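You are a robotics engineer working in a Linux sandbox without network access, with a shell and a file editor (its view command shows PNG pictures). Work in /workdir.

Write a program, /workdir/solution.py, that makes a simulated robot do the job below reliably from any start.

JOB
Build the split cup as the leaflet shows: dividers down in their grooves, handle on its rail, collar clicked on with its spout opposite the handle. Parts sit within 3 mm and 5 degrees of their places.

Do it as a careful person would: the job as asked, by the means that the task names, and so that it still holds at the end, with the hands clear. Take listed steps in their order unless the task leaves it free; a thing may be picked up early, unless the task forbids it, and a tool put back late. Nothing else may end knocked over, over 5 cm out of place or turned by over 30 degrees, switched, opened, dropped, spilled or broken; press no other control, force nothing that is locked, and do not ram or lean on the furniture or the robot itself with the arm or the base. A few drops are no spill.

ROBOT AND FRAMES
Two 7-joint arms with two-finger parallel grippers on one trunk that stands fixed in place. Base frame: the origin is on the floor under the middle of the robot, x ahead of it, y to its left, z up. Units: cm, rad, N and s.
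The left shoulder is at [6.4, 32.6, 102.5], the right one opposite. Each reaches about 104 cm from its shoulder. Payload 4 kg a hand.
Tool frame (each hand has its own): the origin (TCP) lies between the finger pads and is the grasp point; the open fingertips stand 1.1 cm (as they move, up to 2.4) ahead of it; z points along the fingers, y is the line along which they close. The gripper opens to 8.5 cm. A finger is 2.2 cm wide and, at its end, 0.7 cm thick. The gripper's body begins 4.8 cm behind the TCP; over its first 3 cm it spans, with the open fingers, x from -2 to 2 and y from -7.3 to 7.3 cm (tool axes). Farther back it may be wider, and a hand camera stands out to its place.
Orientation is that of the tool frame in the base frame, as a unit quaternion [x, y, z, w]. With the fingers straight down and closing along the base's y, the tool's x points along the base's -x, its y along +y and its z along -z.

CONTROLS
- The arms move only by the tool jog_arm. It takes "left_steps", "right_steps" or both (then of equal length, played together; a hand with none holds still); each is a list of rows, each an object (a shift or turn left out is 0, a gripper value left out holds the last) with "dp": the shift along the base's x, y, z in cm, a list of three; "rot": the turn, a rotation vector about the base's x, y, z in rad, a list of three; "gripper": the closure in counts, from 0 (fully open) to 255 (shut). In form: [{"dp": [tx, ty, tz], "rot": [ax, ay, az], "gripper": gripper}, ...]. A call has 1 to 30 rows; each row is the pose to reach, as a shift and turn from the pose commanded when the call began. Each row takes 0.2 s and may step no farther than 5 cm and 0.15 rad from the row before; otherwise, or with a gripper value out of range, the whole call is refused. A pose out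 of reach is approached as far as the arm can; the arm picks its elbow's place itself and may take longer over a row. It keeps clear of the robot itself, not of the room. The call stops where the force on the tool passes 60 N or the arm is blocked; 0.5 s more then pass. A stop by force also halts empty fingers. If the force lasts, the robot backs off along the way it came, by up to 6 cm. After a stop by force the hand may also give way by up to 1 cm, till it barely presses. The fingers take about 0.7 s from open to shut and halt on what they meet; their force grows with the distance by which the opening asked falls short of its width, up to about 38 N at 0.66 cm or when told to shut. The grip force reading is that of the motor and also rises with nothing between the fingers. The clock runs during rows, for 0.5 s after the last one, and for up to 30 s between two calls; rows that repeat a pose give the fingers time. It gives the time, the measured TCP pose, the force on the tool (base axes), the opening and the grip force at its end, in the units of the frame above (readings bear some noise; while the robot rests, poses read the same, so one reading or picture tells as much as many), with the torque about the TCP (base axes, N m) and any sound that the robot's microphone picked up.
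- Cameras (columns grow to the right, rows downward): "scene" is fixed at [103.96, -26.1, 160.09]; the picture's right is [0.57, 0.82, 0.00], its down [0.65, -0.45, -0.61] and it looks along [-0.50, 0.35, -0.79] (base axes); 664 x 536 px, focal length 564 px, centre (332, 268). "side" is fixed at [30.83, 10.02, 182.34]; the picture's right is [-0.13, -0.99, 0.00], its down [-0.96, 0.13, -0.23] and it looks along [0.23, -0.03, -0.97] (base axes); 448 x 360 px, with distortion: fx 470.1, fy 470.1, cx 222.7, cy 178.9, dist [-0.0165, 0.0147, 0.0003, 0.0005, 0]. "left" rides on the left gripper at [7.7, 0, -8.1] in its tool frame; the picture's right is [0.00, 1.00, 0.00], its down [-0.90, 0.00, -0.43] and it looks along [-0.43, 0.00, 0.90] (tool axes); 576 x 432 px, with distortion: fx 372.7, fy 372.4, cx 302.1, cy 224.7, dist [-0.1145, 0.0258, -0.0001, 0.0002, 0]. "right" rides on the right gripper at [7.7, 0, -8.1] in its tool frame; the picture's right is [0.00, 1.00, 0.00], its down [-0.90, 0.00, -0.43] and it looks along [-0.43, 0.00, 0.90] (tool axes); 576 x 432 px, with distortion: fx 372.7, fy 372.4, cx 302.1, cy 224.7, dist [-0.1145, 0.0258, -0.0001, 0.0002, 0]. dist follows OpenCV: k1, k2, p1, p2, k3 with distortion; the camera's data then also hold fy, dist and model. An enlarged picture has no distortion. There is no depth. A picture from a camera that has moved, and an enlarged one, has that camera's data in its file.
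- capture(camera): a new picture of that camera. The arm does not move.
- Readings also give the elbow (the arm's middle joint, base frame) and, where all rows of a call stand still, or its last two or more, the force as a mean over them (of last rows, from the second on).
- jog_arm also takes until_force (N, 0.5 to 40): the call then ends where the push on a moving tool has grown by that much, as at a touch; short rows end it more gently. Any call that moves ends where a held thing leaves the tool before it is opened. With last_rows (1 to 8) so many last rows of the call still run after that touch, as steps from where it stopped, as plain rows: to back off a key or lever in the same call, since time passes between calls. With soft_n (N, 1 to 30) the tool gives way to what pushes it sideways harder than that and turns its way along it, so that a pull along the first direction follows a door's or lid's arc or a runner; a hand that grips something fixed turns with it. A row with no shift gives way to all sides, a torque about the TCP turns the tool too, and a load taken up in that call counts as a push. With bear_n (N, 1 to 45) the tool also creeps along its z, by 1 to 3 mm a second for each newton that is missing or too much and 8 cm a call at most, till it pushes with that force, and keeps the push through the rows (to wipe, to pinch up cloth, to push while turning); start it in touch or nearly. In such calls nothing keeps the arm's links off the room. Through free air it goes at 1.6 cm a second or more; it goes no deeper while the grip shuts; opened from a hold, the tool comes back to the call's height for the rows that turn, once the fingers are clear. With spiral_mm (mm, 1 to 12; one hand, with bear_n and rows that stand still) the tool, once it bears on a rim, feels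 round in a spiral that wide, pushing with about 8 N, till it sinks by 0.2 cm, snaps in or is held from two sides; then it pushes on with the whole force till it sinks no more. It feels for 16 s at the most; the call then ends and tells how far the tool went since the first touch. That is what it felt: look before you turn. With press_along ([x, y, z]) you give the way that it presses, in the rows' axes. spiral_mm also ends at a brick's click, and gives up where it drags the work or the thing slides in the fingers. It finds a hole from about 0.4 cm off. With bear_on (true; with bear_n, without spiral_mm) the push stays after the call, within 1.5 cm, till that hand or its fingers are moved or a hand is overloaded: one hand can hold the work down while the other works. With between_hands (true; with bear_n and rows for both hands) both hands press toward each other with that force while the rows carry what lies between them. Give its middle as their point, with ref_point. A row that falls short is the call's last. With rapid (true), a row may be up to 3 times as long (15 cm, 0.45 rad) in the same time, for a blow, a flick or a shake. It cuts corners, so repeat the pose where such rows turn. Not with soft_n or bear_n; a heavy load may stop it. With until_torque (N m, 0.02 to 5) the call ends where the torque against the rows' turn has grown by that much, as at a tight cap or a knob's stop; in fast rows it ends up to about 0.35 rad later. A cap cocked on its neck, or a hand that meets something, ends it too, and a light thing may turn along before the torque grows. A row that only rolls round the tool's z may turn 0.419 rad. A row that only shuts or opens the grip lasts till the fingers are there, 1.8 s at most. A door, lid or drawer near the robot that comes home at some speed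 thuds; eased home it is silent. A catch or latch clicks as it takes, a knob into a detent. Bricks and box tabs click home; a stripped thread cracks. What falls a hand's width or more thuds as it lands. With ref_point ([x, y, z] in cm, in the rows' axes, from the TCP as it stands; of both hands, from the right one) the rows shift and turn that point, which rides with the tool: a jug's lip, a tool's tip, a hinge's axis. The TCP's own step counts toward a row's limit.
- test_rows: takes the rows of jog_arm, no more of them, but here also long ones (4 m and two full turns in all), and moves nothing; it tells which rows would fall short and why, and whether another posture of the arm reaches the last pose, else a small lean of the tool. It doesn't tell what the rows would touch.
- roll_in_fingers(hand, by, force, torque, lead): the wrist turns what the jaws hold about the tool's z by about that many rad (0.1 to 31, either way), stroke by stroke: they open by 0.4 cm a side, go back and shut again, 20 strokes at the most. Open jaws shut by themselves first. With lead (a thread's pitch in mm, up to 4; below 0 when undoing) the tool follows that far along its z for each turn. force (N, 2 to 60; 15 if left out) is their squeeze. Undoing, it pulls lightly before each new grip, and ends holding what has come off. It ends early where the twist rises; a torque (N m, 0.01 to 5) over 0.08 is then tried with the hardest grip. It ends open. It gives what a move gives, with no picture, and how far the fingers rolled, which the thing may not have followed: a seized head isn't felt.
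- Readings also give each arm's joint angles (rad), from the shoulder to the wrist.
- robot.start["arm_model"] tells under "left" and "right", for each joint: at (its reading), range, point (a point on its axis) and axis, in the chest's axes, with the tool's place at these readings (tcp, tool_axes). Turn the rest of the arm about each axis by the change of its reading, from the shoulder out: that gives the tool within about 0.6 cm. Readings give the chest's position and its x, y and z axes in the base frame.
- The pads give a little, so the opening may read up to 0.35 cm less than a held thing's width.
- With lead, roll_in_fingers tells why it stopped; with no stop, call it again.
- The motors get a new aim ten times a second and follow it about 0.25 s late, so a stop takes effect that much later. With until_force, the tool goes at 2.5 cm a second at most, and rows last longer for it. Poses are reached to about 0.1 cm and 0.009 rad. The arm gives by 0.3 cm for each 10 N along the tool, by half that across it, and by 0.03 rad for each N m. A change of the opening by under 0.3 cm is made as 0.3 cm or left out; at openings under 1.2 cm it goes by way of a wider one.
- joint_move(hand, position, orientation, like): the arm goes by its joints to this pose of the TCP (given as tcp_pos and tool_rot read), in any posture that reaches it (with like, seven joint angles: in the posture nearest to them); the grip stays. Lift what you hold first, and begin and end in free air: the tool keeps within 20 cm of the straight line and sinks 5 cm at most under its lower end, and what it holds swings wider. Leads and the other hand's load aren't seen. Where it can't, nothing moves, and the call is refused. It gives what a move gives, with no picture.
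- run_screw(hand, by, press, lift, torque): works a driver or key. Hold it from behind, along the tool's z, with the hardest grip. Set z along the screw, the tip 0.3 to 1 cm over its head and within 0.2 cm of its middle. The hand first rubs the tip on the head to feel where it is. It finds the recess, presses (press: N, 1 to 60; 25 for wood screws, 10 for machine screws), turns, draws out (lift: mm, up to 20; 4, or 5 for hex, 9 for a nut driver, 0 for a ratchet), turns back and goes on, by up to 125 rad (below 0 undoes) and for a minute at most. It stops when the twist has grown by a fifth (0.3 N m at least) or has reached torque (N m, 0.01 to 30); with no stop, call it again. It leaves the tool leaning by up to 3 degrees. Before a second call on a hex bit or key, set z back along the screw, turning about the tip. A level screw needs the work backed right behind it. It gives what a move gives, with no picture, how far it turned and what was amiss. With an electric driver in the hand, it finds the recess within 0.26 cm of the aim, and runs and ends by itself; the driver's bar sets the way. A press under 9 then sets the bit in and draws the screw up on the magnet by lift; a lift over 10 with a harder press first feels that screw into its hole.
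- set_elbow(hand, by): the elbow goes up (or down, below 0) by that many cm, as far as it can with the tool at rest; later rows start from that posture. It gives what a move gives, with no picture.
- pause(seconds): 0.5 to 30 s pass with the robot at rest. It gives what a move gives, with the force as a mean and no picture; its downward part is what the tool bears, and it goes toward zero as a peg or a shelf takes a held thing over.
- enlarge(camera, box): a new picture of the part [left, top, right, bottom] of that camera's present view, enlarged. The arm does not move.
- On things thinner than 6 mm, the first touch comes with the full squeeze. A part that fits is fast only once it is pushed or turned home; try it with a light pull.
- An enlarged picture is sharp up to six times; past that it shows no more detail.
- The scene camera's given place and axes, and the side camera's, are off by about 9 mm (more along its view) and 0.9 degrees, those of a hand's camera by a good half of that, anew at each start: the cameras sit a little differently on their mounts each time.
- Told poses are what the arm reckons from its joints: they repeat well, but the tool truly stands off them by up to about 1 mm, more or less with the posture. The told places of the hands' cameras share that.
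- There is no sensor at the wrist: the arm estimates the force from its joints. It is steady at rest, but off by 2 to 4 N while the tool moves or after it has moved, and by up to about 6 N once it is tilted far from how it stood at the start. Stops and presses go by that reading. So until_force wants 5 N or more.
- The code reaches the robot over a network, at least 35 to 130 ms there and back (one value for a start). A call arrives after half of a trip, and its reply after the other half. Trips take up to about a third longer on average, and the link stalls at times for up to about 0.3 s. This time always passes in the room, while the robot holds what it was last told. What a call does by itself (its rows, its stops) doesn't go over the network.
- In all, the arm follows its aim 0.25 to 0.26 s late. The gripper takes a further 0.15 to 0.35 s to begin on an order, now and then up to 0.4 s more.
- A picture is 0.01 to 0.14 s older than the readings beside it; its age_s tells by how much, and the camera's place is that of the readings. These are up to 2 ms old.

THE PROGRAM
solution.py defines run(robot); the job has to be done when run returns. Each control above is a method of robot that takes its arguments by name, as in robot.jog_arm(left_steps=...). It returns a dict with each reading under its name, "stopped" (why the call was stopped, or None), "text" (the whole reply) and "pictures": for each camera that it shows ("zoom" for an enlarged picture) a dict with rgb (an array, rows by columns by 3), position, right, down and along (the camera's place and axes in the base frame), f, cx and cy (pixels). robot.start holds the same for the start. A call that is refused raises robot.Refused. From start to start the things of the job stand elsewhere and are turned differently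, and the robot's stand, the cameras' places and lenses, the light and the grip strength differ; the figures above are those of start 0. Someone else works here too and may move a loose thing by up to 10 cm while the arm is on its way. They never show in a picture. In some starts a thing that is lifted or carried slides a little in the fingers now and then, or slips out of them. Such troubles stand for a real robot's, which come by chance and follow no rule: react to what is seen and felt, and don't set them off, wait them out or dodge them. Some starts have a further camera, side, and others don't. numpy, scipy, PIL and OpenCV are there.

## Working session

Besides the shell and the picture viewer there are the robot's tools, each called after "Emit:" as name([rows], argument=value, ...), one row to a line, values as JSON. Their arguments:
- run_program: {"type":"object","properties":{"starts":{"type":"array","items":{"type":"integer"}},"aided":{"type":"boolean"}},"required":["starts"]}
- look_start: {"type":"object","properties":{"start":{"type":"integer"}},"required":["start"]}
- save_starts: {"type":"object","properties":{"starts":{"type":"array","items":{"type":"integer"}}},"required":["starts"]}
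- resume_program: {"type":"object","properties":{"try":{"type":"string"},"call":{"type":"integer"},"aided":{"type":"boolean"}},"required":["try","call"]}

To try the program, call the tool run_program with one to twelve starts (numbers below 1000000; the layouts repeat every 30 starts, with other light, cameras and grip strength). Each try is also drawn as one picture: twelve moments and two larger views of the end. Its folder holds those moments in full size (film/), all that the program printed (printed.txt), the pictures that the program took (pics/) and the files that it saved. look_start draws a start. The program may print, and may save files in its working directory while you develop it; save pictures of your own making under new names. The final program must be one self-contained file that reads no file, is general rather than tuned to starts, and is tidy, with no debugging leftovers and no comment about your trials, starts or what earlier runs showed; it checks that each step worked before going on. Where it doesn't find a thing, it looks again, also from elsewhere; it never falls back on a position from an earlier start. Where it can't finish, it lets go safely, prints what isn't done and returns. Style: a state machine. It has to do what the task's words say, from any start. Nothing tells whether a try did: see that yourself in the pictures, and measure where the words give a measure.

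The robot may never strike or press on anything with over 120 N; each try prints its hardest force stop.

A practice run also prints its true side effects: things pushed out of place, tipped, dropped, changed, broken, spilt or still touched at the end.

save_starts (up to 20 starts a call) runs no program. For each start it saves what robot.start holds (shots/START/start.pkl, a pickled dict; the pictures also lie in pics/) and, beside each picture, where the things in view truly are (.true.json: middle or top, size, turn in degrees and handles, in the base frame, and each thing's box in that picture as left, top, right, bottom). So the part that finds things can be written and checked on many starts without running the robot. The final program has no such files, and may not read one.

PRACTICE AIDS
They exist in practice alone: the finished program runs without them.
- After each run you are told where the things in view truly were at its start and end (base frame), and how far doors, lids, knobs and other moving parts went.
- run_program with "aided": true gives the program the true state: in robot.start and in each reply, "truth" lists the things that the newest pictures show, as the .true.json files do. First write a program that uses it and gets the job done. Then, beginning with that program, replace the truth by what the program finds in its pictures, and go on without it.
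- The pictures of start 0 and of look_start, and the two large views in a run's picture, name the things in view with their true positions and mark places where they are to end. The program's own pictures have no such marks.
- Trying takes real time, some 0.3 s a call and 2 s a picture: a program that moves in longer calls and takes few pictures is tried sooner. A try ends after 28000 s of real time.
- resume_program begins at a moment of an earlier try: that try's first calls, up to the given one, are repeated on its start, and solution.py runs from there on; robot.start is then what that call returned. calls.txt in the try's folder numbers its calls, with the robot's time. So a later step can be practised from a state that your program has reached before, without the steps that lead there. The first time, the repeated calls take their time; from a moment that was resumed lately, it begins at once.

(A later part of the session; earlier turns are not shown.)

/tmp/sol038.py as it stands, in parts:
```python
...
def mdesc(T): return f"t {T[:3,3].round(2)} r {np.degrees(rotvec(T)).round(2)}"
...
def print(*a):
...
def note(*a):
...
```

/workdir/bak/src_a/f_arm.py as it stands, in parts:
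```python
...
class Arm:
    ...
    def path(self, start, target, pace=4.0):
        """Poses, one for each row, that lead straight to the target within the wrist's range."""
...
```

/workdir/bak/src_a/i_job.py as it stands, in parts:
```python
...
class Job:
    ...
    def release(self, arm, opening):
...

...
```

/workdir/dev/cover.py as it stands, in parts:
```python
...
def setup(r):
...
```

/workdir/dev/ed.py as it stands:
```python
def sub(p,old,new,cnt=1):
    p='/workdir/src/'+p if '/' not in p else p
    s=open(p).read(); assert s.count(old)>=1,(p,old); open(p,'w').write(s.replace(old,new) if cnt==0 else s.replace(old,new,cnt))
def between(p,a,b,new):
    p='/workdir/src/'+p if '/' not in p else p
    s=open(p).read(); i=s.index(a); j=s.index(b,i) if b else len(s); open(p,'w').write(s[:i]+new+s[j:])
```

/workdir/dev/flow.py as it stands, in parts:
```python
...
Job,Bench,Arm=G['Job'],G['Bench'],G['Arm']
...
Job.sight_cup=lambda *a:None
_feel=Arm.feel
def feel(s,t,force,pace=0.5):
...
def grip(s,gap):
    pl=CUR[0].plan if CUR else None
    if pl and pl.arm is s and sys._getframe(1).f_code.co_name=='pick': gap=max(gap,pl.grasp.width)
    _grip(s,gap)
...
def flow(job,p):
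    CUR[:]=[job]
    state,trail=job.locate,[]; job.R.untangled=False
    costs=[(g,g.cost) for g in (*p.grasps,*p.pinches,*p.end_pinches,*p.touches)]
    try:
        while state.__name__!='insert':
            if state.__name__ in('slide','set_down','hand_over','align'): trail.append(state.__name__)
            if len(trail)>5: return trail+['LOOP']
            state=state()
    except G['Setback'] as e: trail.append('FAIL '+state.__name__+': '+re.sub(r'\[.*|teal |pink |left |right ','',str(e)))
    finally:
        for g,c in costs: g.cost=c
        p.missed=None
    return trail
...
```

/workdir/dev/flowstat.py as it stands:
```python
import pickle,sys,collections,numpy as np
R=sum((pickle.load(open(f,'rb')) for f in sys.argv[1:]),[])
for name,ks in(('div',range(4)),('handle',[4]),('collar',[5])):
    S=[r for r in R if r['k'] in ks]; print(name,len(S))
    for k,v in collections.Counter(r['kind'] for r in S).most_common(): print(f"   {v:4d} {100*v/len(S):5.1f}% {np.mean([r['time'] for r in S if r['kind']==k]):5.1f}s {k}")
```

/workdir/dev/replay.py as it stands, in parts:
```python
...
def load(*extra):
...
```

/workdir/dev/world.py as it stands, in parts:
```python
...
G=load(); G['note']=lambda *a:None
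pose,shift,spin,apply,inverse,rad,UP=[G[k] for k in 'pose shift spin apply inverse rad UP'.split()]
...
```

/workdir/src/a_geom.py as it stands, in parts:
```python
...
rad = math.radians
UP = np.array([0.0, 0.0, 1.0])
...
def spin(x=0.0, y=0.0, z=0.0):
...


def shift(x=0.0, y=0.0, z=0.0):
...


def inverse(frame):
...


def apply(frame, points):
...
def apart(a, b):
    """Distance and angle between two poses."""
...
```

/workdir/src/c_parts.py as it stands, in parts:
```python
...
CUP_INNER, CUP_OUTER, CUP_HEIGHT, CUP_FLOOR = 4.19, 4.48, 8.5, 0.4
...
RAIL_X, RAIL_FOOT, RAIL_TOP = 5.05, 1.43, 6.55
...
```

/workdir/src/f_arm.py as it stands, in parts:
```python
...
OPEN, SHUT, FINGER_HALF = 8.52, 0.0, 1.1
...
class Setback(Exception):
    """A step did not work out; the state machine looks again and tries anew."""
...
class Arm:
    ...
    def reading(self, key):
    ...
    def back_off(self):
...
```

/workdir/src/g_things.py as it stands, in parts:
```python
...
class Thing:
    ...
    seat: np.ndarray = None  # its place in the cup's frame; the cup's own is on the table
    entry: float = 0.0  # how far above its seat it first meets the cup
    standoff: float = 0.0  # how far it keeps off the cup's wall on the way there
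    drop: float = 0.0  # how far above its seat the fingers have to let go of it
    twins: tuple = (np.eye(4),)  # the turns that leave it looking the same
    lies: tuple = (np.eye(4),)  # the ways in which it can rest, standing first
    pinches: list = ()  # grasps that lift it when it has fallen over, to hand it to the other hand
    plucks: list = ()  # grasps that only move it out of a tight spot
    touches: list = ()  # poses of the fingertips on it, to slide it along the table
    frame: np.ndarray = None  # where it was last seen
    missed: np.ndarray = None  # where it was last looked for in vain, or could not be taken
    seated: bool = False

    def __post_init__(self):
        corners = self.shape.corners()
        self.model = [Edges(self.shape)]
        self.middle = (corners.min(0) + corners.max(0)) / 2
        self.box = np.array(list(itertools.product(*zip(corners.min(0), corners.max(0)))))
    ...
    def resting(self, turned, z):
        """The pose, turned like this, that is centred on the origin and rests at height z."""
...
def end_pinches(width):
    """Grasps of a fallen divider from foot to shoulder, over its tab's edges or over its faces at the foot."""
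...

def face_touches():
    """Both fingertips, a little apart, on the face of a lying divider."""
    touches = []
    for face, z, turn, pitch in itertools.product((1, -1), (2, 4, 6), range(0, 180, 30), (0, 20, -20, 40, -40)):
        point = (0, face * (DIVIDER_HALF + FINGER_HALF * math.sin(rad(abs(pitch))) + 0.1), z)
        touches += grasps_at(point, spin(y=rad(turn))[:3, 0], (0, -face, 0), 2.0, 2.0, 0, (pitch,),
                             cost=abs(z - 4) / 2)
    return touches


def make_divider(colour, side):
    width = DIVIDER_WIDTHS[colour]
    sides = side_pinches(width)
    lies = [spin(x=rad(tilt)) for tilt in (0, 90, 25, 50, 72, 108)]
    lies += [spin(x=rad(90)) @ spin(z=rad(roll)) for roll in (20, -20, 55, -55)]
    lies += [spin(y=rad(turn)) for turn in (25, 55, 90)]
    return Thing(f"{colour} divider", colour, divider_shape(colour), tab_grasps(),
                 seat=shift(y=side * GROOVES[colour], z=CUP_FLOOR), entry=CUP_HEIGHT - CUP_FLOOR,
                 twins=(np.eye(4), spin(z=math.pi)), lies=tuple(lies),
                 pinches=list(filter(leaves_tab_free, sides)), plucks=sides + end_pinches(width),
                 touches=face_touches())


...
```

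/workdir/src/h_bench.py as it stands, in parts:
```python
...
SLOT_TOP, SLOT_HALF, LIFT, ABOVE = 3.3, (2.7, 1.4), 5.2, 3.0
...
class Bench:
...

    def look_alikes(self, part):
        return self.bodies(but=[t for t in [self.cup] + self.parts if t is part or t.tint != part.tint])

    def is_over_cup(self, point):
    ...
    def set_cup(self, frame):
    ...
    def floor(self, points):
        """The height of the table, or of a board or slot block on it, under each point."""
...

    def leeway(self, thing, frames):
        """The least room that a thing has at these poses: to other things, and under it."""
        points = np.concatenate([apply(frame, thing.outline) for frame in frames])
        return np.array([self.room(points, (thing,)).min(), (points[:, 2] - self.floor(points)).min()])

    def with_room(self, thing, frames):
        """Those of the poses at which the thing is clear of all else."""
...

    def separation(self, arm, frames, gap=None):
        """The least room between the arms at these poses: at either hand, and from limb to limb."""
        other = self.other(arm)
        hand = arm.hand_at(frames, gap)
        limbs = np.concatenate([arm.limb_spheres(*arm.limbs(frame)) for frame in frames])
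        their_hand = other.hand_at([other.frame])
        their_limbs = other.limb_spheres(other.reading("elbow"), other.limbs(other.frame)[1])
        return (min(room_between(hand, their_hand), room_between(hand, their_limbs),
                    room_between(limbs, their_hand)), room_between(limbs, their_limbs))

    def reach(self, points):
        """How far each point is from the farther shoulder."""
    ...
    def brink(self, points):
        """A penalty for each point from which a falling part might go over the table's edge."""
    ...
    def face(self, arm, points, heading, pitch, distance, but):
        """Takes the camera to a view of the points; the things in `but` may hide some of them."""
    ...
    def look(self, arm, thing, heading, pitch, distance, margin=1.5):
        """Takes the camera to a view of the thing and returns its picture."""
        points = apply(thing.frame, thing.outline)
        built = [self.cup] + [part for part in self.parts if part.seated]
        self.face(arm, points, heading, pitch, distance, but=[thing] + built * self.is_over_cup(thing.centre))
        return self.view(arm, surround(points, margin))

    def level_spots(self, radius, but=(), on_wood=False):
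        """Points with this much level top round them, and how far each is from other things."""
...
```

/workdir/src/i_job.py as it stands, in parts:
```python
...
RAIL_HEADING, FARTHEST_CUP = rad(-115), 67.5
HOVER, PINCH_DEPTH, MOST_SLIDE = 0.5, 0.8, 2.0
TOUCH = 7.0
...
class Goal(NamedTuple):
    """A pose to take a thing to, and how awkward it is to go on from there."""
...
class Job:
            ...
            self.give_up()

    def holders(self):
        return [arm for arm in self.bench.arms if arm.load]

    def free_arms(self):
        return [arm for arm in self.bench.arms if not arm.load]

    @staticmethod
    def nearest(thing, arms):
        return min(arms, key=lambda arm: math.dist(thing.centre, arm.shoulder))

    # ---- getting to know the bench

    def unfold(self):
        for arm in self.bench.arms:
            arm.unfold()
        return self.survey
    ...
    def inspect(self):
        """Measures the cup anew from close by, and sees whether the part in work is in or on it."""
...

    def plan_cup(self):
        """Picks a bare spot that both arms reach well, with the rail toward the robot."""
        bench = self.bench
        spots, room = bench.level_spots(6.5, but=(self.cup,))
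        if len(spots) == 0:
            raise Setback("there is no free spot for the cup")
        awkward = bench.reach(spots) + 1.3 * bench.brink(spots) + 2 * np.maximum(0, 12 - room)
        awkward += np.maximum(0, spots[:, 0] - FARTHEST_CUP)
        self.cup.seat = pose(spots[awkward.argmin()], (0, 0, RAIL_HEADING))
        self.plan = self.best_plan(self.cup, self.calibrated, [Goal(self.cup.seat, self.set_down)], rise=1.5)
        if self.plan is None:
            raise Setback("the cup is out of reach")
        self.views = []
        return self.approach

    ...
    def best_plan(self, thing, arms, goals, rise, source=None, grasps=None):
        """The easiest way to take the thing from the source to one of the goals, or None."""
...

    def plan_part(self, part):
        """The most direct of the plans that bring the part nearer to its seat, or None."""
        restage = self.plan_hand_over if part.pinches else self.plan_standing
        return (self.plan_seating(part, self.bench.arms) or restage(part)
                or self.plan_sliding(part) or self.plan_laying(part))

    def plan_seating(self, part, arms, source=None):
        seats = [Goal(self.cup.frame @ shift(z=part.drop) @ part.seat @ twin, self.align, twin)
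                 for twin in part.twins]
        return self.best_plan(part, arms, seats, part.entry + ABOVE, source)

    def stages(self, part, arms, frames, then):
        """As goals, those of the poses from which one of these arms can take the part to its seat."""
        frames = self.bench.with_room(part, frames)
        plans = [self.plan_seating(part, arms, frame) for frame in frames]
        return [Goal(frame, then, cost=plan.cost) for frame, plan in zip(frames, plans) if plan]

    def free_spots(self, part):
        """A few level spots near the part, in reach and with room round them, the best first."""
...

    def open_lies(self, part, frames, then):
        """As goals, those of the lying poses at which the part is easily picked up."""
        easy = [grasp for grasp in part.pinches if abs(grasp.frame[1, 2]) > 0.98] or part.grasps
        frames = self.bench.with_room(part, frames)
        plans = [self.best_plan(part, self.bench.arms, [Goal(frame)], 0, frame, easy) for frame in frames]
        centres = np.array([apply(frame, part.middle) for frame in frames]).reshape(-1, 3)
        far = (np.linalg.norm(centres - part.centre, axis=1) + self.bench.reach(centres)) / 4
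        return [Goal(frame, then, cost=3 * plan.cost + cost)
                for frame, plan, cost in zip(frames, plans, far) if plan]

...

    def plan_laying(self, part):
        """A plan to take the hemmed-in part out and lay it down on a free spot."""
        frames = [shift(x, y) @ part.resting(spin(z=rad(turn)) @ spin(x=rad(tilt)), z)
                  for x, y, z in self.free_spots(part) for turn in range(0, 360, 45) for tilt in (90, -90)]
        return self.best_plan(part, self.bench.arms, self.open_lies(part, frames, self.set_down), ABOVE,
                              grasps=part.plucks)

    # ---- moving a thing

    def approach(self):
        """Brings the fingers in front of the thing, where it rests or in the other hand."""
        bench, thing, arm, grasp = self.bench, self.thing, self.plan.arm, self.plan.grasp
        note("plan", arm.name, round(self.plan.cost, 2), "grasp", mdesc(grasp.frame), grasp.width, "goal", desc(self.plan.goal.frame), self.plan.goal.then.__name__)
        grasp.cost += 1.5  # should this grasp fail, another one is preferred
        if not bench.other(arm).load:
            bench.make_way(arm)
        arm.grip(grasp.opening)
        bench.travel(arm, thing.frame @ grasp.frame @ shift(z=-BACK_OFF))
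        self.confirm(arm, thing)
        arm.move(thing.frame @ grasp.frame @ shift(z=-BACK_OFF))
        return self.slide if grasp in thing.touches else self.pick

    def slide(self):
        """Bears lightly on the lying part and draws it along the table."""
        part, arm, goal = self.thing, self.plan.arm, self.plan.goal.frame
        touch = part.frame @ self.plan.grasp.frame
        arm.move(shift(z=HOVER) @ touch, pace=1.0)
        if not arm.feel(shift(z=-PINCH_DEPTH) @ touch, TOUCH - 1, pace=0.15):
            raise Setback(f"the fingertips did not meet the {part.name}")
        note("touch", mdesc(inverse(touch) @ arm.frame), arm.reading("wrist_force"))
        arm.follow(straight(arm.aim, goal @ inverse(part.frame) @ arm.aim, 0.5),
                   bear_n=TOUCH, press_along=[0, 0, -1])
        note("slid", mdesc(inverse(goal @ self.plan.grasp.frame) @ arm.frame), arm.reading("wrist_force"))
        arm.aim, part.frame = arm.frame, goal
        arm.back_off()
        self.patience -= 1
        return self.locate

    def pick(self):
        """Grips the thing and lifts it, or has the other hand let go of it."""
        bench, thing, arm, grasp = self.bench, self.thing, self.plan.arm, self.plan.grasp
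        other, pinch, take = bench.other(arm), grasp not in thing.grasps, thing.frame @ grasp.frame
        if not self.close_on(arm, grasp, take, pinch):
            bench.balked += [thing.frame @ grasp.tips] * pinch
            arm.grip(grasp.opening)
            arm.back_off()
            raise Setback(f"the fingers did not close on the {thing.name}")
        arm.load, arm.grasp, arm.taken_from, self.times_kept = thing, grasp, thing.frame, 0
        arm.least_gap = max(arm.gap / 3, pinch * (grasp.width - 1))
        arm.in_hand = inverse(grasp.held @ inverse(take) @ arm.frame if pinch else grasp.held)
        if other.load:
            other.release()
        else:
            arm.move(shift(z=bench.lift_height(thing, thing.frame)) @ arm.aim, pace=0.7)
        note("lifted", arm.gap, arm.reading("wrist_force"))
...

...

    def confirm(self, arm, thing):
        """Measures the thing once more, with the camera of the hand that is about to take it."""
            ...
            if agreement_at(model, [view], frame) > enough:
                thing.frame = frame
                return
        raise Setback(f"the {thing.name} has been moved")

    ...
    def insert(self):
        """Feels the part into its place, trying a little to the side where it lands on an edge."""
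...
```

View /tmp/m.png

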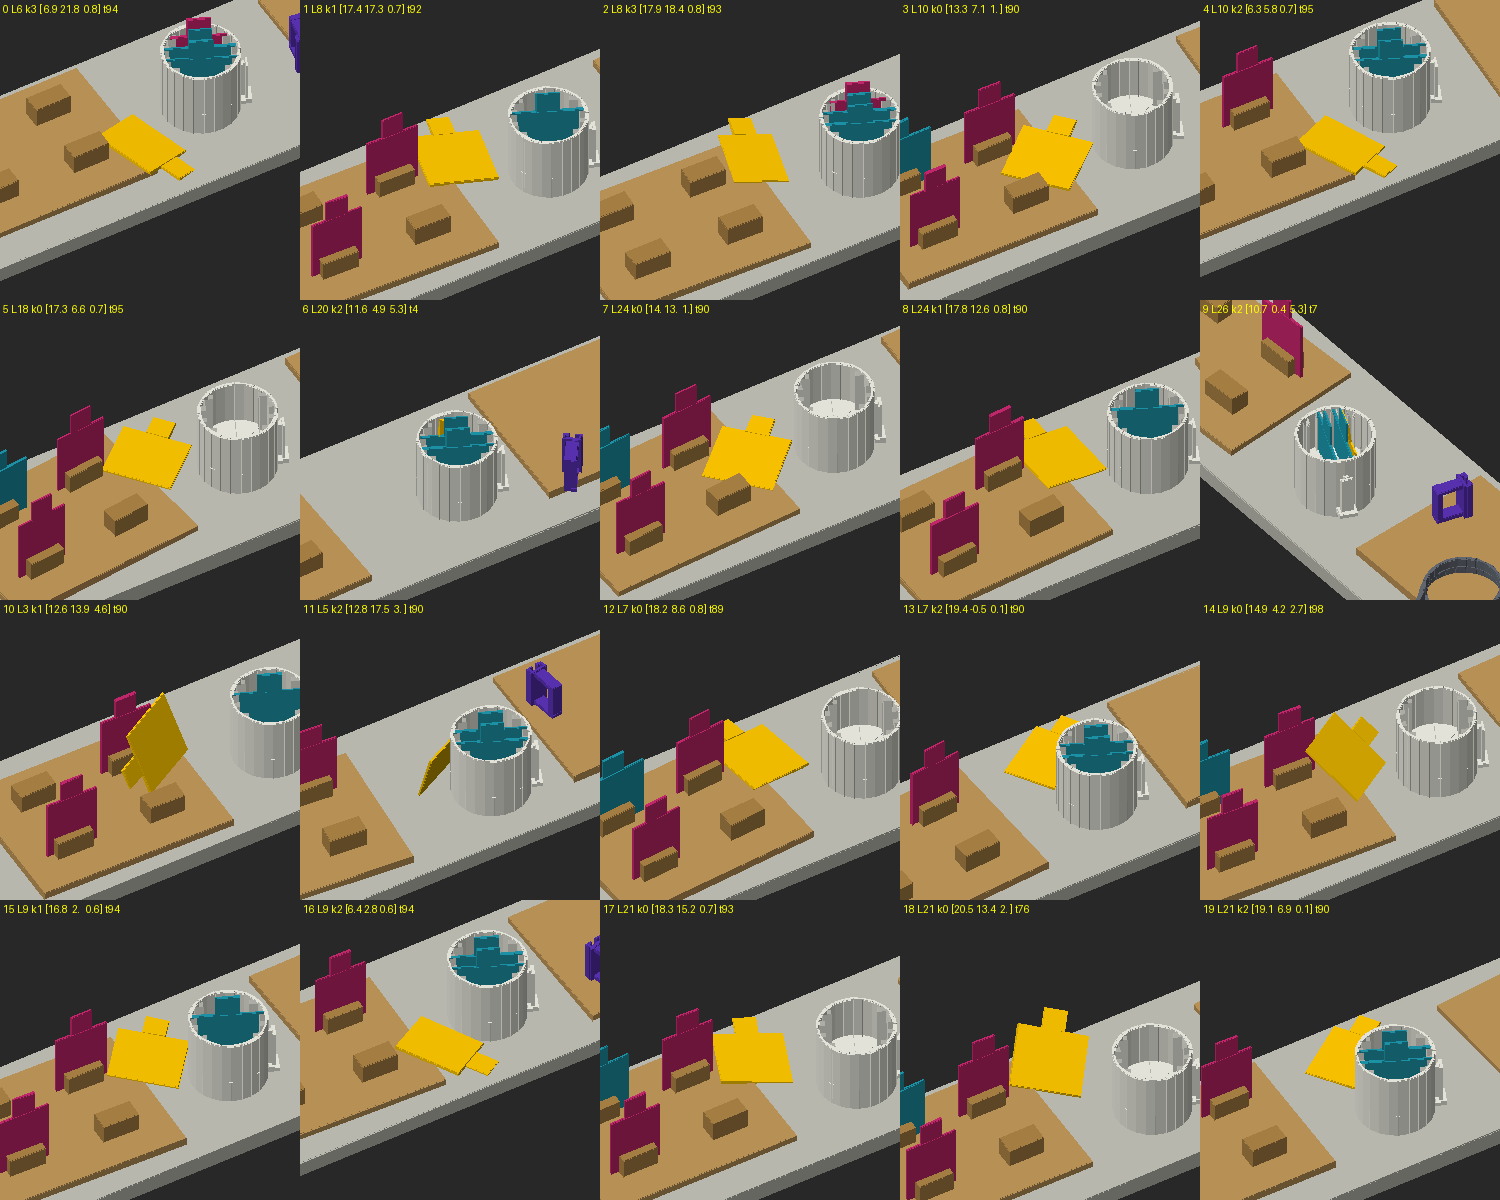

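```bash
cd /workdir/dev && cat > /tmp/t3.py <<'E'
import sys; sys.path.insert(0,'/workdir/dev')
from cover import *
for r in pickle.load(open(sys.argv[1],'rb')):
    if r['kind'] in('align','hand_over','set_down>align'): continue
    job,p=setup(r); b=job.bench; c=job.cup.frame
    direct=lambda: job.plan_seating(p,b.arms) or (job.plan_hand_over if p.pinches else job.plan_standing)(p)
    lay=bool(job.plan_laying(p))
    spots,room=b.level_spots(5.0,but=[job.cup]+[q for q in b.parts if q.seated])
    ok=(room>5.5)&(spots[:,0]<69.5)&(np.linalg.norm(spots-c[:3,3],axis=1)<14); spots=spots[ok]
    far=np.linalg.norm(spots-p.centre,axis=1); res='-'
    order=np.argsort(-(np.minimum(far,18)-0.3*b.brink(spots)))
    for s in spots[order][:12:4]:
        b.set_cup(pose(s,G['rotvec'](c)))
        if direct(): res=f"OK {(s-c[:3,3]).round(0)} +{s[0]-b.edge:.0f}"; break
    else:
        if len(spots): b.set_cup(pose(spots[order[0]],G['rotvec'](c))); res='lay' if job.plan_laying(p) else '-'
    print(r['n'],r['k'],r['kind'],'| lay',lay,'| cup',len(spots),res,flush=True)
E
(timeout 570 python3 /tmp/t3.py /tmp/ph/c0.pkl > /tmp/o0 & timeout 570 python3 /tmp/t3.py /tmp/ph/c1.pkl >/tmp/o1; wait); cat /tmp/o0 /tmp/o1 | awk '{print ($2==4?"handle":"div"),$3,"lay="$6,"cup="$10}' | sort | uniq -c; grep -h OK /tmp/o0 | head -30
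```

```text
     15 div NONE lay=False cup=OK
      5 div NONE lay=False cup=lay
     13 div set_down>hand_over lay=True cup=OK
      5 div set_down>hand_over lay=True cup=lay
      1 div slide>align lay=False cup=OK
      1 div slide>align lay=True cup=OK
      4 div slide>hand_over lay=False cup=OK
      1 div slide>hand_over lay=False cup=lay
     19 div slide>hand_over lay=True cup=OK
      3 div slide>hand_over lay=True cup=lay
      1 handle NONE lay=False cup=lay
     16 handle set_down>set_down>align lay=True cup=OK
      1 handle set_down>set_down>align lay=True cup=lay
      1 handle set_down>set_down>set_down lay=True cup=OK
0 2 slide>hand_over | lay True | cup 22 OK [-5. -2.  0.] +5
2 3 slide>hand_over | lay True | cup 95 OK [-3. -5.  0.] +8
2 3 slide>hand_over | lay True | cup 88 OK [-6. -4.  0.] +5
2 4 set_down>set_down>align | lay True | cup 79 OK [4. 7. 0.] +15
6 2 set_down>hand_over | lay True | cup 83 OK [ 7. -8.  0.] +18
6 3 set_down>hand_over | lay True | cup 100 OK [ 7. -8.  0.] +18
6 3 NONE | lay False | cup 122 OK [ 7. -8.  0.] +18
6 4 set_down>set_down>align | lay True | cup 152 OK [7. 4. 0.] +18
8 0 slide>hand_over | lay False | cup 84 OK [-2. -7.  0.] +8
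8 3 NONE | lay False | cup 115 OK [-1. -6.  0.] +9
8 4 set_down>set_down>align | lay True | cup 66 OK [5. 5. 0.] +15
10 1 slide>hand_over | lay True | cup 108 OK [ 7. -5.  0.] +18
10 2 NONE | lay False | cup 105 OK [ 7. -6.  0.] +18
10 3 slide>hand_over | lay False | cup 88 OK [-6. -6.  0.] +5
12 0 set_down>hand_over | lay True | cup 123 OK [ 2. -8.  0.] +12
14 4 set_down>set_down>align | lay True | cup 126 OK [ 8. 10.  0.] +18
16 1 slide>align | lay False | cup 66 OK [-5. -3.  0.] +5
16 2 slide>hand_over | lay False | cup 79 OK [ 8. -3.  0.] +18
16 3 slide>hand_over | lay True | cup 65 OK [-5. -3.  0.] +5
16 4 set_down>set_down>align | lay True | cup 100 OK [8. 7. 0.] +18
18 0 NONE | lay False | cup 112 OK [-4. -7.  0.] +7
20 1 slide>hand_over | lay True | cup 107 OK [-3. -3.  0.] +7
20 2 NONE | lay False | cup 70 OK [ 8. 10.  0.] +18
22 0 slide>hand_over | lay True | cup 67 OK [-5. -2.  0.] +5
22 1 slide>hand_over | lay True | cup 66 OK [-5. -2.  0.] +5
22 4 set_down>set_down>set_down | lay True | cup 82 OK [5. 8. 0.] +15
24 1 NONE | lay False | cup 96 OK [ 2. -7.  0.] +13
26 0 slide>hand_over | lay True | cup 63 OK [-4. -4.  0.] +5
26 2 NONE | lay False | cup 16 OK [-1.  6.  0.] +8
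26 4 set_down>set_down>align | lay True | cup 70 OK [-3.  6.  0.] +6
```

```bash
cd /workdir/dev && python3 - <<'E'
from ed import *
between('g_things.py',"def face_touches():","def make_divider","")
sub('g_things.py',"    touches: list = ()  # poses of the fingertips on it, to slide it along the table\n","")
sub('g_things.py',"plucks=sides + end_pinches(width),\n                 touches=face_touches())","plucks=sides + end_pinches(width))")
between('h_bench.py',"    def leeway(self","    def separation",'''    def has_room(self, thing, frame):
        """Whether the thing is clear of all else at this pose."""
        points = apply(frame, thing.outline)
        return self.room(points, (thing,)).min() > 0.5 and (points[:, 2] - self.floor(points)).min() > -0.15

''')
sub('i_job.py',"        frames = self.bench.with_room(part, frames)\n","        frames = [frame for frame in frames if self.bench.has_room(part, frame)]\n",0)
sub('h_bench.py',"    def look_alikes(self",'''    def built(self):
        """The cup and the parts that sit on it."""
        return [self.cup] + [part for part in self.parts if part.seated]

    def look_alikes(self''')
sub('h_bench.py','''        built = [self.cup] + [part for part in self.parts if part.seated]
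        self.face(arm, points, heading, pitch, distance, but=[thing] + built * self.is_over_cup(thing.centre))
''','''        hiding = [thing] + self.built() * self.is_over_cup(thing.centre)
        self.face(arm, points, heading, pitch, distance, but=hiding)
''')
between('i_job.py',"    def plan_cup(self):","        self.plan = self.best_plan(self.cup",'''    def cup_spots(self, radius):
        """Bare spots for the cup, and how awkward each is for the two arms to build on."""
        bench = self.bench
        spots, room = bench.level_spots(radius, but=bench.built())
        if len(spots) == 0:
            raise Setback("there is no free spot for the cup")
        awkward = bench.reach(spots) + 1.3 * bench.brink(spots) + 2 * np.maximum(0, 12 - room)
        return spots, awkward + np.maximum(0, spots[:, 0] - FARTHEST_CUP)

    def plan_cup(self):
        """Picks the handiest spot for the cup, with the rail toward the robot."""
        spots, awkward = self.cup_spots(6.5)
        self.cup.seat = pose(spots[awkward.argmin()], (0, 0, RAIL_HEADING))
''')
between('i_job.py',"    def plan_part(self, part):","    def plan_seating",'''    def plan_part(self, part):
        """The most direct of the plans that bring the part nearer to its seat, or None."""
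        return (self.plan_taking(part) or self.plan_clearing(part, self.plan_taking)
                or self.plan_laying(part) or self.plan_clearing(part, self.plan_laying))

    def plan_taking(self, part):
        restage = self.plan_hand_over if part.pinches else self.plan_standing
        return self.plan_seating(part, self.bench.arms) or restage(part)

''')
between('i_job.py',"    def open_lies(self","    # ---- moving a thing",'''    def plan_laying(self, part):
        """A plan to take the hemmed-in part out and lay it down where it is easily picked up."""
        bench, goals = self.bench, []
        easy = [grasp for grasp in part.pinches if abs(grasp.frame[1, 2]) > 0.98] or part.grasps
        for spot, turn, tilt in itertools.product(self.free_spots(part), range(0, 360, 45), (90, -90)):
            frame = shift(*spot[:2]) @ part.resting(spin(z=rad(turn)) @ spin(x=rad(tilt)), spot[2])
            plan = bench.has_room(part, frame) and self.best_plan(part, bench.arms, [Goal(frame)], 0, frame, easy)
            if plan:
                far = math.dist(spot, part.centre) + bench.reach([spot])[0]
                goals.append(Goal(frame, self.set_down, cost=3 * plan.cost + far / 4))
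        return goals and self.best_plan(part, bench.arms, goals, ABOVE, grasps=part.plucks)

    def plan_clearing(self, part, plan_next):
        """A plan to draw the cup aside, by its wall or by a divider in it, so that the next plan works."""
        bench, here, tried = self.bench, self.cup.frame, []
        if bench.is_over_cup(part.centre):
            return None
        spots, awkward = self.cup_spots(CUP_OUTER + 0.7)
        awkward -= 2 * np.minimum(np.linalg.norm(spots - part.centre, axis=1), 16)
        for spot in spots[awkward.argsort()]:
            room = bench.room(np.linspace(here[:3, 3], spot, 9) + UP * 0.3, bench.built())
            if (room.min() < min(room[0] - 0.1, RAIL_X + 1) or len(tried) > 11
                    or any(math.dist(spot, other) < 2.5 for other in [here[:3, 3], *tried])):
                continue
            tried.append(spot)
            way = shift(*(spot - here[:3, 3])[:2])
            bench.set_cup(way @ here)
            works = plan_next(part)
            bench.set_cup(here)
            for thing in bench.built() if works else ():
                plan = self.best_plan(thing, bench.arms, [Goal(way @ thing.frame, self.drag)], ABOVE)
                if plan:
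                    self.thing, self.views = thing, []
                    return plan
        return None

''')
sub('i_job.py',"        self.confirm(arm, thing)\n","        self.confirm(arm, self.cup if thing.seated else thing)\n")
sub('i_job.py',"        return self.slide if grasp in thing.touches else self.pick\n","        return self.drag if self.plan.goal.then == self.drag else self.pick\n")
between('i_job.py',"    def slide(self):","        arm.load, arm.grasp, arm.taken_from",'''    def drag(self):
        """Grips the cup, or a divider in it, and draws it along the table."""
        arm, way = self.plan.arm, self.plan.goal.frame[:2, 3] - self.thing.frame[:2, 3]
        self.close_fingers(pinch=False)
        gripped_at = arm.frame
        arm.feel(shift(*way) @ arm.aim, 2 * TOUCH)
        note("dragged", way, (arm.frame - gripped_at)[:3, 3], arm.gap, arm.reading("wrist_force"))
        self.cup.seat = shift(*(arm.frame - gripped_at)[:2, 3]) @ self.cup.frame
        self.bench.set_cup(self.cup.seat)
        self.thing, self.patience = self.cup, self.patience - 1
        arm.release()
        return self.inspect

    def pick(self):
        """Grips the thing and lifts it, or has the other hand let go of it."""
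        bench, thing, arm, grasp = self.bench, self.thing, self.plan.arm, self.plan.grasp
        other, pinch, take = bench.other(arm), grasp not in thing.grasps, thing.frame @ grasp.frame
        self.close_fingers(pinch)
''')
between('i_job.py',"    @staticmethod\n    def close_on","    def confirm",'''    def close_fingers(self, pinch):
        """Feels its way to the planned grasp, grips, and makes sure that the fingers hold the thing."""
        thing, arm, grasp = self.thing, self.plan.arm, self.plan.grasp
        take = thing.frame @ grasp.frame
        if not arm.feel(take, TOUCH) or (pinch and apart(take, arm.frame)[0] < 1):
            if pinch:
                arm.feel(take @ shift(z=PINCH_DEPTH), TOUCH - 1, pace=0.15)
                note("pinch", mdesc(inverse(take) @ arm.frame), arm.gap, arm.reading("wrist_force"))
            arm.grip(grasp.width - 1.3 if pinch else SHUT)
            note("gripped", arm.gap, arm.reading("gripper_force"), arm.reading("wrist_force"), mdesc(inverse(take) @ arm.frame))
            if max(0.5 * grasp.width, grasp.width - 1) < arm.gap < grasp.width + 0.6:
                return
        self.bench.balked += [thing.frame @ grasp.tips] * pinch
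        arm.grip(grasp.opening)
        arm.back_off()
        raise Setback(f"the fingers did not close on the {thing.name}")

''')
sub('i_job.py',"""                thing.frame = frame
                return
""","""                thing.frame = frame
                return bench.set_cup(self.cup.frame)
""")
sub('/workdir/dev/flow.py',"*p.end_pinches,*p.touches)","*p.plucks,*job.cup.grasps,*[g for d in job.bench.dividers for g in d.grasps])")
sub('/workdir/dev/flow.py',"('slide',","('drag',")
sub('/workdir/dev/flow.py',"=='pick': gap","=='close_fingers': gap")
sub('/workdir/dev/flow.py',"_feel=Arm.feel","def inspect(s): return s.choose\nJob.inspect=inspect\n_feel=Arm.feel")
E
(ONLY='NONE|slide|set_down>[hs]' timeout 575 python3 flow.py /tmp/ph/f0.pkl 1 0 /tmp/ph/c0.pkl & ONLY='NONE|slide|set_down>[hs]' timeout 575 python3 flow.py /tmp/ph/f1.pkl 1 0 /tmp/ph/c1.pkl; wait); python3 flowstat.py /tmp/ph/f?.pkl
```

```text
div 62
     45  72.6%   7.9s drag>hand_over>align
      8  12.9%  19.8s set_down>hand_over>align
      5   8.1%  73.0s drag>set_down>hand_over>align
      2   3.2%   6.1s drag>align
      2   3.2%   2.2s FAIL locate: the divider cannot be taken as it lies
handle 17
     14  82.4%   6.3s drag>set_down>align
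      2  11.8%   5.9s drag>align
      1   5.9%  37.6s set_down>set_down>align
collar 0
```

```bash
cd /workdir && ls && ls bak dev && wc -l src/*.py && cp -r src bak/src_p
```

```text
bak
dev
pics
runs
shots
solution.py
src
start0
bak:
sol_024.py
sol_025.py
sol_026.py
src_a
src_b
src_c
src_d
src_e
src_f
src_g
src_h
src_i
src_j
src_k
src_l
src_m
src_n
src_o
tidy_k.py

dev:
ba.py
base.py
brief.sh
build.sh
calls.py
cmpyaw.py
coarse.py
collar_views.pkl
collaryaw.py
covdraw.py
cover.py
covstat.py
cuproute.py
cupx.py
cupyaw.py
dbg.py
drops.py
ed.py
fake.py
firstloose.py
flow.py
flowstat.py
flowwhy.py
forceslide.py
geo2.py
geo3.py
geo_cup.py
geo_parts.py
inhand.py
inject.py
inject_div.py
joints.py
lay.py
lib.py
mkresume.py
mont.py
moved.py
moves.py
phstat.py
phys.py
pic.py
planall.py
ps.py
reall.sh
relerr.py
replay.py
resume.py
resume15.py
resurvey.py
rows.py
sb.py
show.py
stand.py
surv.py
tail.py
tidy.py
world.py
x_geo.py
x_survey.py
   101 src/a_geom.py
    80 src/b_shape.py
   138 src/c_parts.py
   258 src/d_fit.py
   185 src/e_find.py
   217 src/f_arm.py
   186 src/g_things.py
   329 src/h_bench.py
   765 src/i_job.py
  2259 total
```

```bash
cd /workdir && cat src/e_find.py
```

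```text
# ---------------------------------------------------------------- finding things

def tint_mask(view, tint):
    """The pixels of a colour, judged against the white of the table."""
    if "tints" not in view.layers:
        logs = np.log(cv2.GaussianBlur(view.rgb, (0, 0), 0.8) + 4)
        light = logs.mean(2)
        pale = (light > np.percentile(light, 55)) & (np.ptp(logs, axis=2) < 0.35) & (light < 5.5)
        if view.mount.white is None:
            view.mount.white = np.median(logs[pale], 0)
        view.layers["tints"] = logs - view.mount.white
    logs = view.layers["tints"]
    red, blue, light = logs[..., 0] - logs[..., 1], logs[..., 2] - logs[..., 1], logs.mean(2)
    if tint == "teal":
        mask = (red < -0.33) & (blue > -0.1) & (blue < 0.35)
    elif tint == "pink":
        mask = (red > 0.55) & (blue > 0.1) & (red > blue)
    elif tint == "purple":
        mask = (blue > 0.35) & (blue > red + 0.2) & (red > -0.05)
    elif tint == "grey":
        mask = (blue - red > 0.04) & (np.abs(red + 0.1) < 0.12) & (light < -0.25) & (light > -1.9)
        mask = ndimage.binary_opening(ndimage.binary_closing(mask, iterations=1), iterations=1)
    else:
        mask = (blue - red < -0.3) & (blue < -0.15)
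    return mask


def beside(view, shape, frame, margin):
    """The pixels that lie more than this many away from those which the body covers."""
    mask = np.ones(view.rgb.shape[:2], np.uint8)
    for corners in shape.solids:
        local = apply(inverse(view.camera) @ frame, corners)
        if local[:, 2].min() > 0.5:
            cv2.fillConvexPoly(mask, cv2.convexHull(view.pixels(local).astype(np.int32)), 0)
    return cv2.erode(mask, np.ones((2 * margin + 1,) * 2, np.uint8)) > 0


def open_pixels(view):
    """The pixels in which the camera's own fingers are not in the way."""
    if "open" not in view.layers:
        view.layers["open"] = beside(view, *view.blockers[0], margin=7).astype(np.float32)
    return view.layers["open"]


class Grid:
    """Square cells over a level area; the first index runs along x."""

    def __init__(self, low, high, cell):
        self.low, self.cell = np.array(low[:2], float), cell
        self.size = np.ceil((np.array(high[:2]) - self.low) / cell).astype(int) + 1
        self.x, self.y = self.low[:, None, None] + cell * np.indices(self.size)

    def distance(self, point):
        return np.hypot(self.x - point[0], self.y - point[1])

    def warp(self, view, image, z):
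        """What the view shows of the level plane at height z; 0 outside the picture."""
        cells = np.array([[0, self.cell, self.low[0]], [self.cell, 0, self.low[1]], [0, 0, z], [0, 0, 1]])
        lens = np.array([[view.f, 0, view.centre[0]], [0, view.f, view.centre[1]], [0, 0, 1]])
        return cv2.warpPerspective(image, lens @ (inverse(view.camera) @ cells)[:3], self.size[::-1],
                                   flags=cv2.INTER_LINEAR | cv2.WARP_INVERSE_MAP)

    def blend(self, views, images, z, doubt):
        """The mean over the views that see each cell, less where few of them do."""
        total = sum(self.warp(v, image * open_pixels(v), z) for v, image in zip(views, images))
        return total / (sum(self.warp(v, open_pixels(v), z) for v in views) + doubt)

    def peak(self, score):
        index = np.unravel_index(score.argmax(), score.shape)
        return float(score[index]), self.x[index], self.y[index]


def find_leaflet(pairs):
    """The sloping plane of the leaflet's print as (normal toward the robot, offset), or None."""
    sift, points = cv2.SIFT_create(), []
    for pair in pairs:
        (marks_a, codes_a), (marks_b, codes_b) = [
            sift.detectAndCompute(v.rgb.mean(2).astype(np.uint8), open_pixels(v).astype(np.uint8))
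            for v in pair]
        if min(len(marks_a), len(marks_b)) < 2:
            continue
        eye_a, eye_b = (view.camera[:3, 3] for view in pair)
        for best, second in cv2.BFMatcher().knnMatch(codes_a, codes_b, k=2):
            rays = np.c_[pair[0].ray(marks_a[best.queryIdx].pt), -pair[1].ray(marks_b[best.trainIdx].pt)]
            depth = np.linalg.lstsq(rays, eye_b - eye_a, rcond=None)[0]
            meets = np.linalg.norm(rays @ depth - (eye_b - eye_a)) < 0.5 and 15 < depth[0] < 100
            if best.distance < 0.8 * second.distance and meets:
                points.append(eye_a + rays[:, 0] * depth[0])
    if len(points) < 25:
        return None
    points, chance, inliers = np.array(points), np.random.default_rng(0), []
    for a, b, c in points[chance.integers(len(points), size=(3000, 3))]:
        normal = unit(np.cross(b - a, c - a))
        if abs(normal[0]) > 0.6:
            inliers = max(inliers, points[np.abs((points - a) @ normal) < 0.7], key=len)
    if len(inliers) < 25:
        return None
    middle = inliers.mean(0)
    normal = np.linalg.svd(inliers - middle, full_matrices=False)[2][2]
    normal *= -np.sign(normal[0])
    return normal, -normal @ middle


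def find_rim(views, grid, heights):
    """Score and middle of the likeliest sharp ring of the cup's size that is darker inside."""
    reach = round((CUP_INNER + 1.5) / grid.cell)
    offsets = np.indices((2 * reach + 1,) * 2) - reach
    radii = np.maximum(np.hypot(*offsets), 1)
    sharp, soft = (np.exp(-0.5 * ((radii * grid.cell - CUP_INNER) / w) ** 2) for w in (0.15, 0.6))
    kernels = (offsets / radii * (sharp / sharp.sum() - 0.8 * soft / soft.sum())).astype(np.float32)
    greys = [np.log(cv2.GaussianBlur(view.rgb.mean(2), (0, 0), 0.7) + 4) for view in views]
    found = []
    for z in heights:
        total = seen = 0
        for view, grey in zip(views, greys):
            valid = ndimage.minimum_filter(grid.warp(view, open_pixels(view), z), 3)
            slope = np.array(np.gradient(grid.warp(view, grey, z)))
            slope *= valid / (np.hypot(*slope) + 0.05)
            score = sum(cv2.filter2D(s, -1, kernel) for s, kernel in zip(slope, kernels))
            total, seen = total + ndimage.maximum_filter(score, 5), seen + valid
        value, x, y = grid.peak(cv2.blur(total, (3, 3)) / (cv2.blur(seen, (reach, reach)) + 1))
        found.append((value, np.array([x, y, z])))
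    return max(found, key=lambda entry: entry[0])


def centre_on_rim(view, cup):
    """Gives the view the play that lays the rim which it shows on the rim of the cup's pose."""
    rim = apply(cup, UP * CUP_HEIGHT)
    _, seen = find_rim([view], Grid(rim - 8, rim + 8, 0.15), rim[2] + np.arange(-2, 2.1, 0.5))
    view.play[:3] = (rim - seen) @ view.camera[:3, :3]


def find_table_edge(views, grid, z):
    """The x of the long line where the picture turns lighter toward the things."""
    slopes = []
    for view in views:
        valid = ndimage.minimum_filter(grid.warp(view, open_pixels(view), z), 5) > 0.99
        slope = np.gradient(grid.warp(view, np.log(view.rgb[..., 2] + 4), z), axis=0)
        slopes.append(np.percentile(np.where(valid, slope, 0), 40, axis=1))
    strength = np.sum(np.maximum(slopes, 0), 0)
    return grid.x[np.flatnonzero(strength > 0.35 * strength.max())[-1], 0]


def fill_boards(wood):
    """The mask with each large patch filled to the rectangle round it and the rest left out."""
    filled = np.zeros(wood.shape, np.uint8)
    patches, count = ndimage.label(ndimage.binary_opening(wood, iterations=2))
    for label in range(1, count + 1):
        cells = np.argwhere(patches == label)[:, ::-1].astype(np.int32)
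        if len(cells) > 150:
            cv2.fillConvexPoly(filled, cv2.boxPoints(cv2.minAreaRect(cells)).round().astype(np.int32), 1)
    return filled > 0


def search(shape, tint, rests, views, grid, likely=1.0, others=()):
    """Resting poses, best first with their scores, at which the shape's edges meet colour borders.

    `rests` are the ways of lying about the grid's origin; each is tried at every turn and cell.
    Standing upright counts as a little likelier than the others, and `likely` weighs the cells.
    The borders of the `others`, which are bodies of the same colour, are left out.
    """
    middle = np.r_[grid.x.mean(), grid.y.mean(), rests[0][2, 3]]
    nearness = []
    for view in views:
        mask = tint_mask(view, tint)
        border = mask & ~ndimage.binary_erosion(mask, border_value=1)
        width = 1.3 * grid.cell * view.f / np.linalg.norm(middle - view.camera[:3, 3])
        for body in others:
            border &= beside(view, *body, margin=round(0.6 * width))
        distance = cv2.distanceTransform((~border).astype(np.uint8), cv2.DIST_L2, 3)
        nearness.append(1 / (1 + (np.minimum(distance, 500) / width) ** 2))
    points = shape.points[::max(1, len(shape.points) // 80)]
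    pad, levels, found = math.ceil(np.linalg.norm(points, axis=1).max() / grid.cell) + 1, {}, []
    wide = Grid(grid.low - pad * grid.cell, grid.low + (grid.size + pad) * grid.cell, grid.cell)
    for rest, turn in itertools.product(rests, np.arange(0, 2 * math.pi, rad(10))):
        frame, score = spin(z=turn) @ rest, np.zeros(grid.size, np.float32)
        for x, y, z in np.round(apply(frame, points) / grid.cell).astype(int) + (pad, pad, 0):
            if z not in levels:
                levels[z] = wide.blend(views, nearness, z * grid.cell, doubt=0.5)
            score += levels[z][x:x + grid.size[0], y:y + grid.size[1]]
        value, x, y = grid.peak(score * likely / len(points))
        found.append((value if rest[2, 2] > 0.99 else 0.92 * value, shift(x, y) @ frame))
    return sorted(found, key=lambda entry: -entry[0])
```

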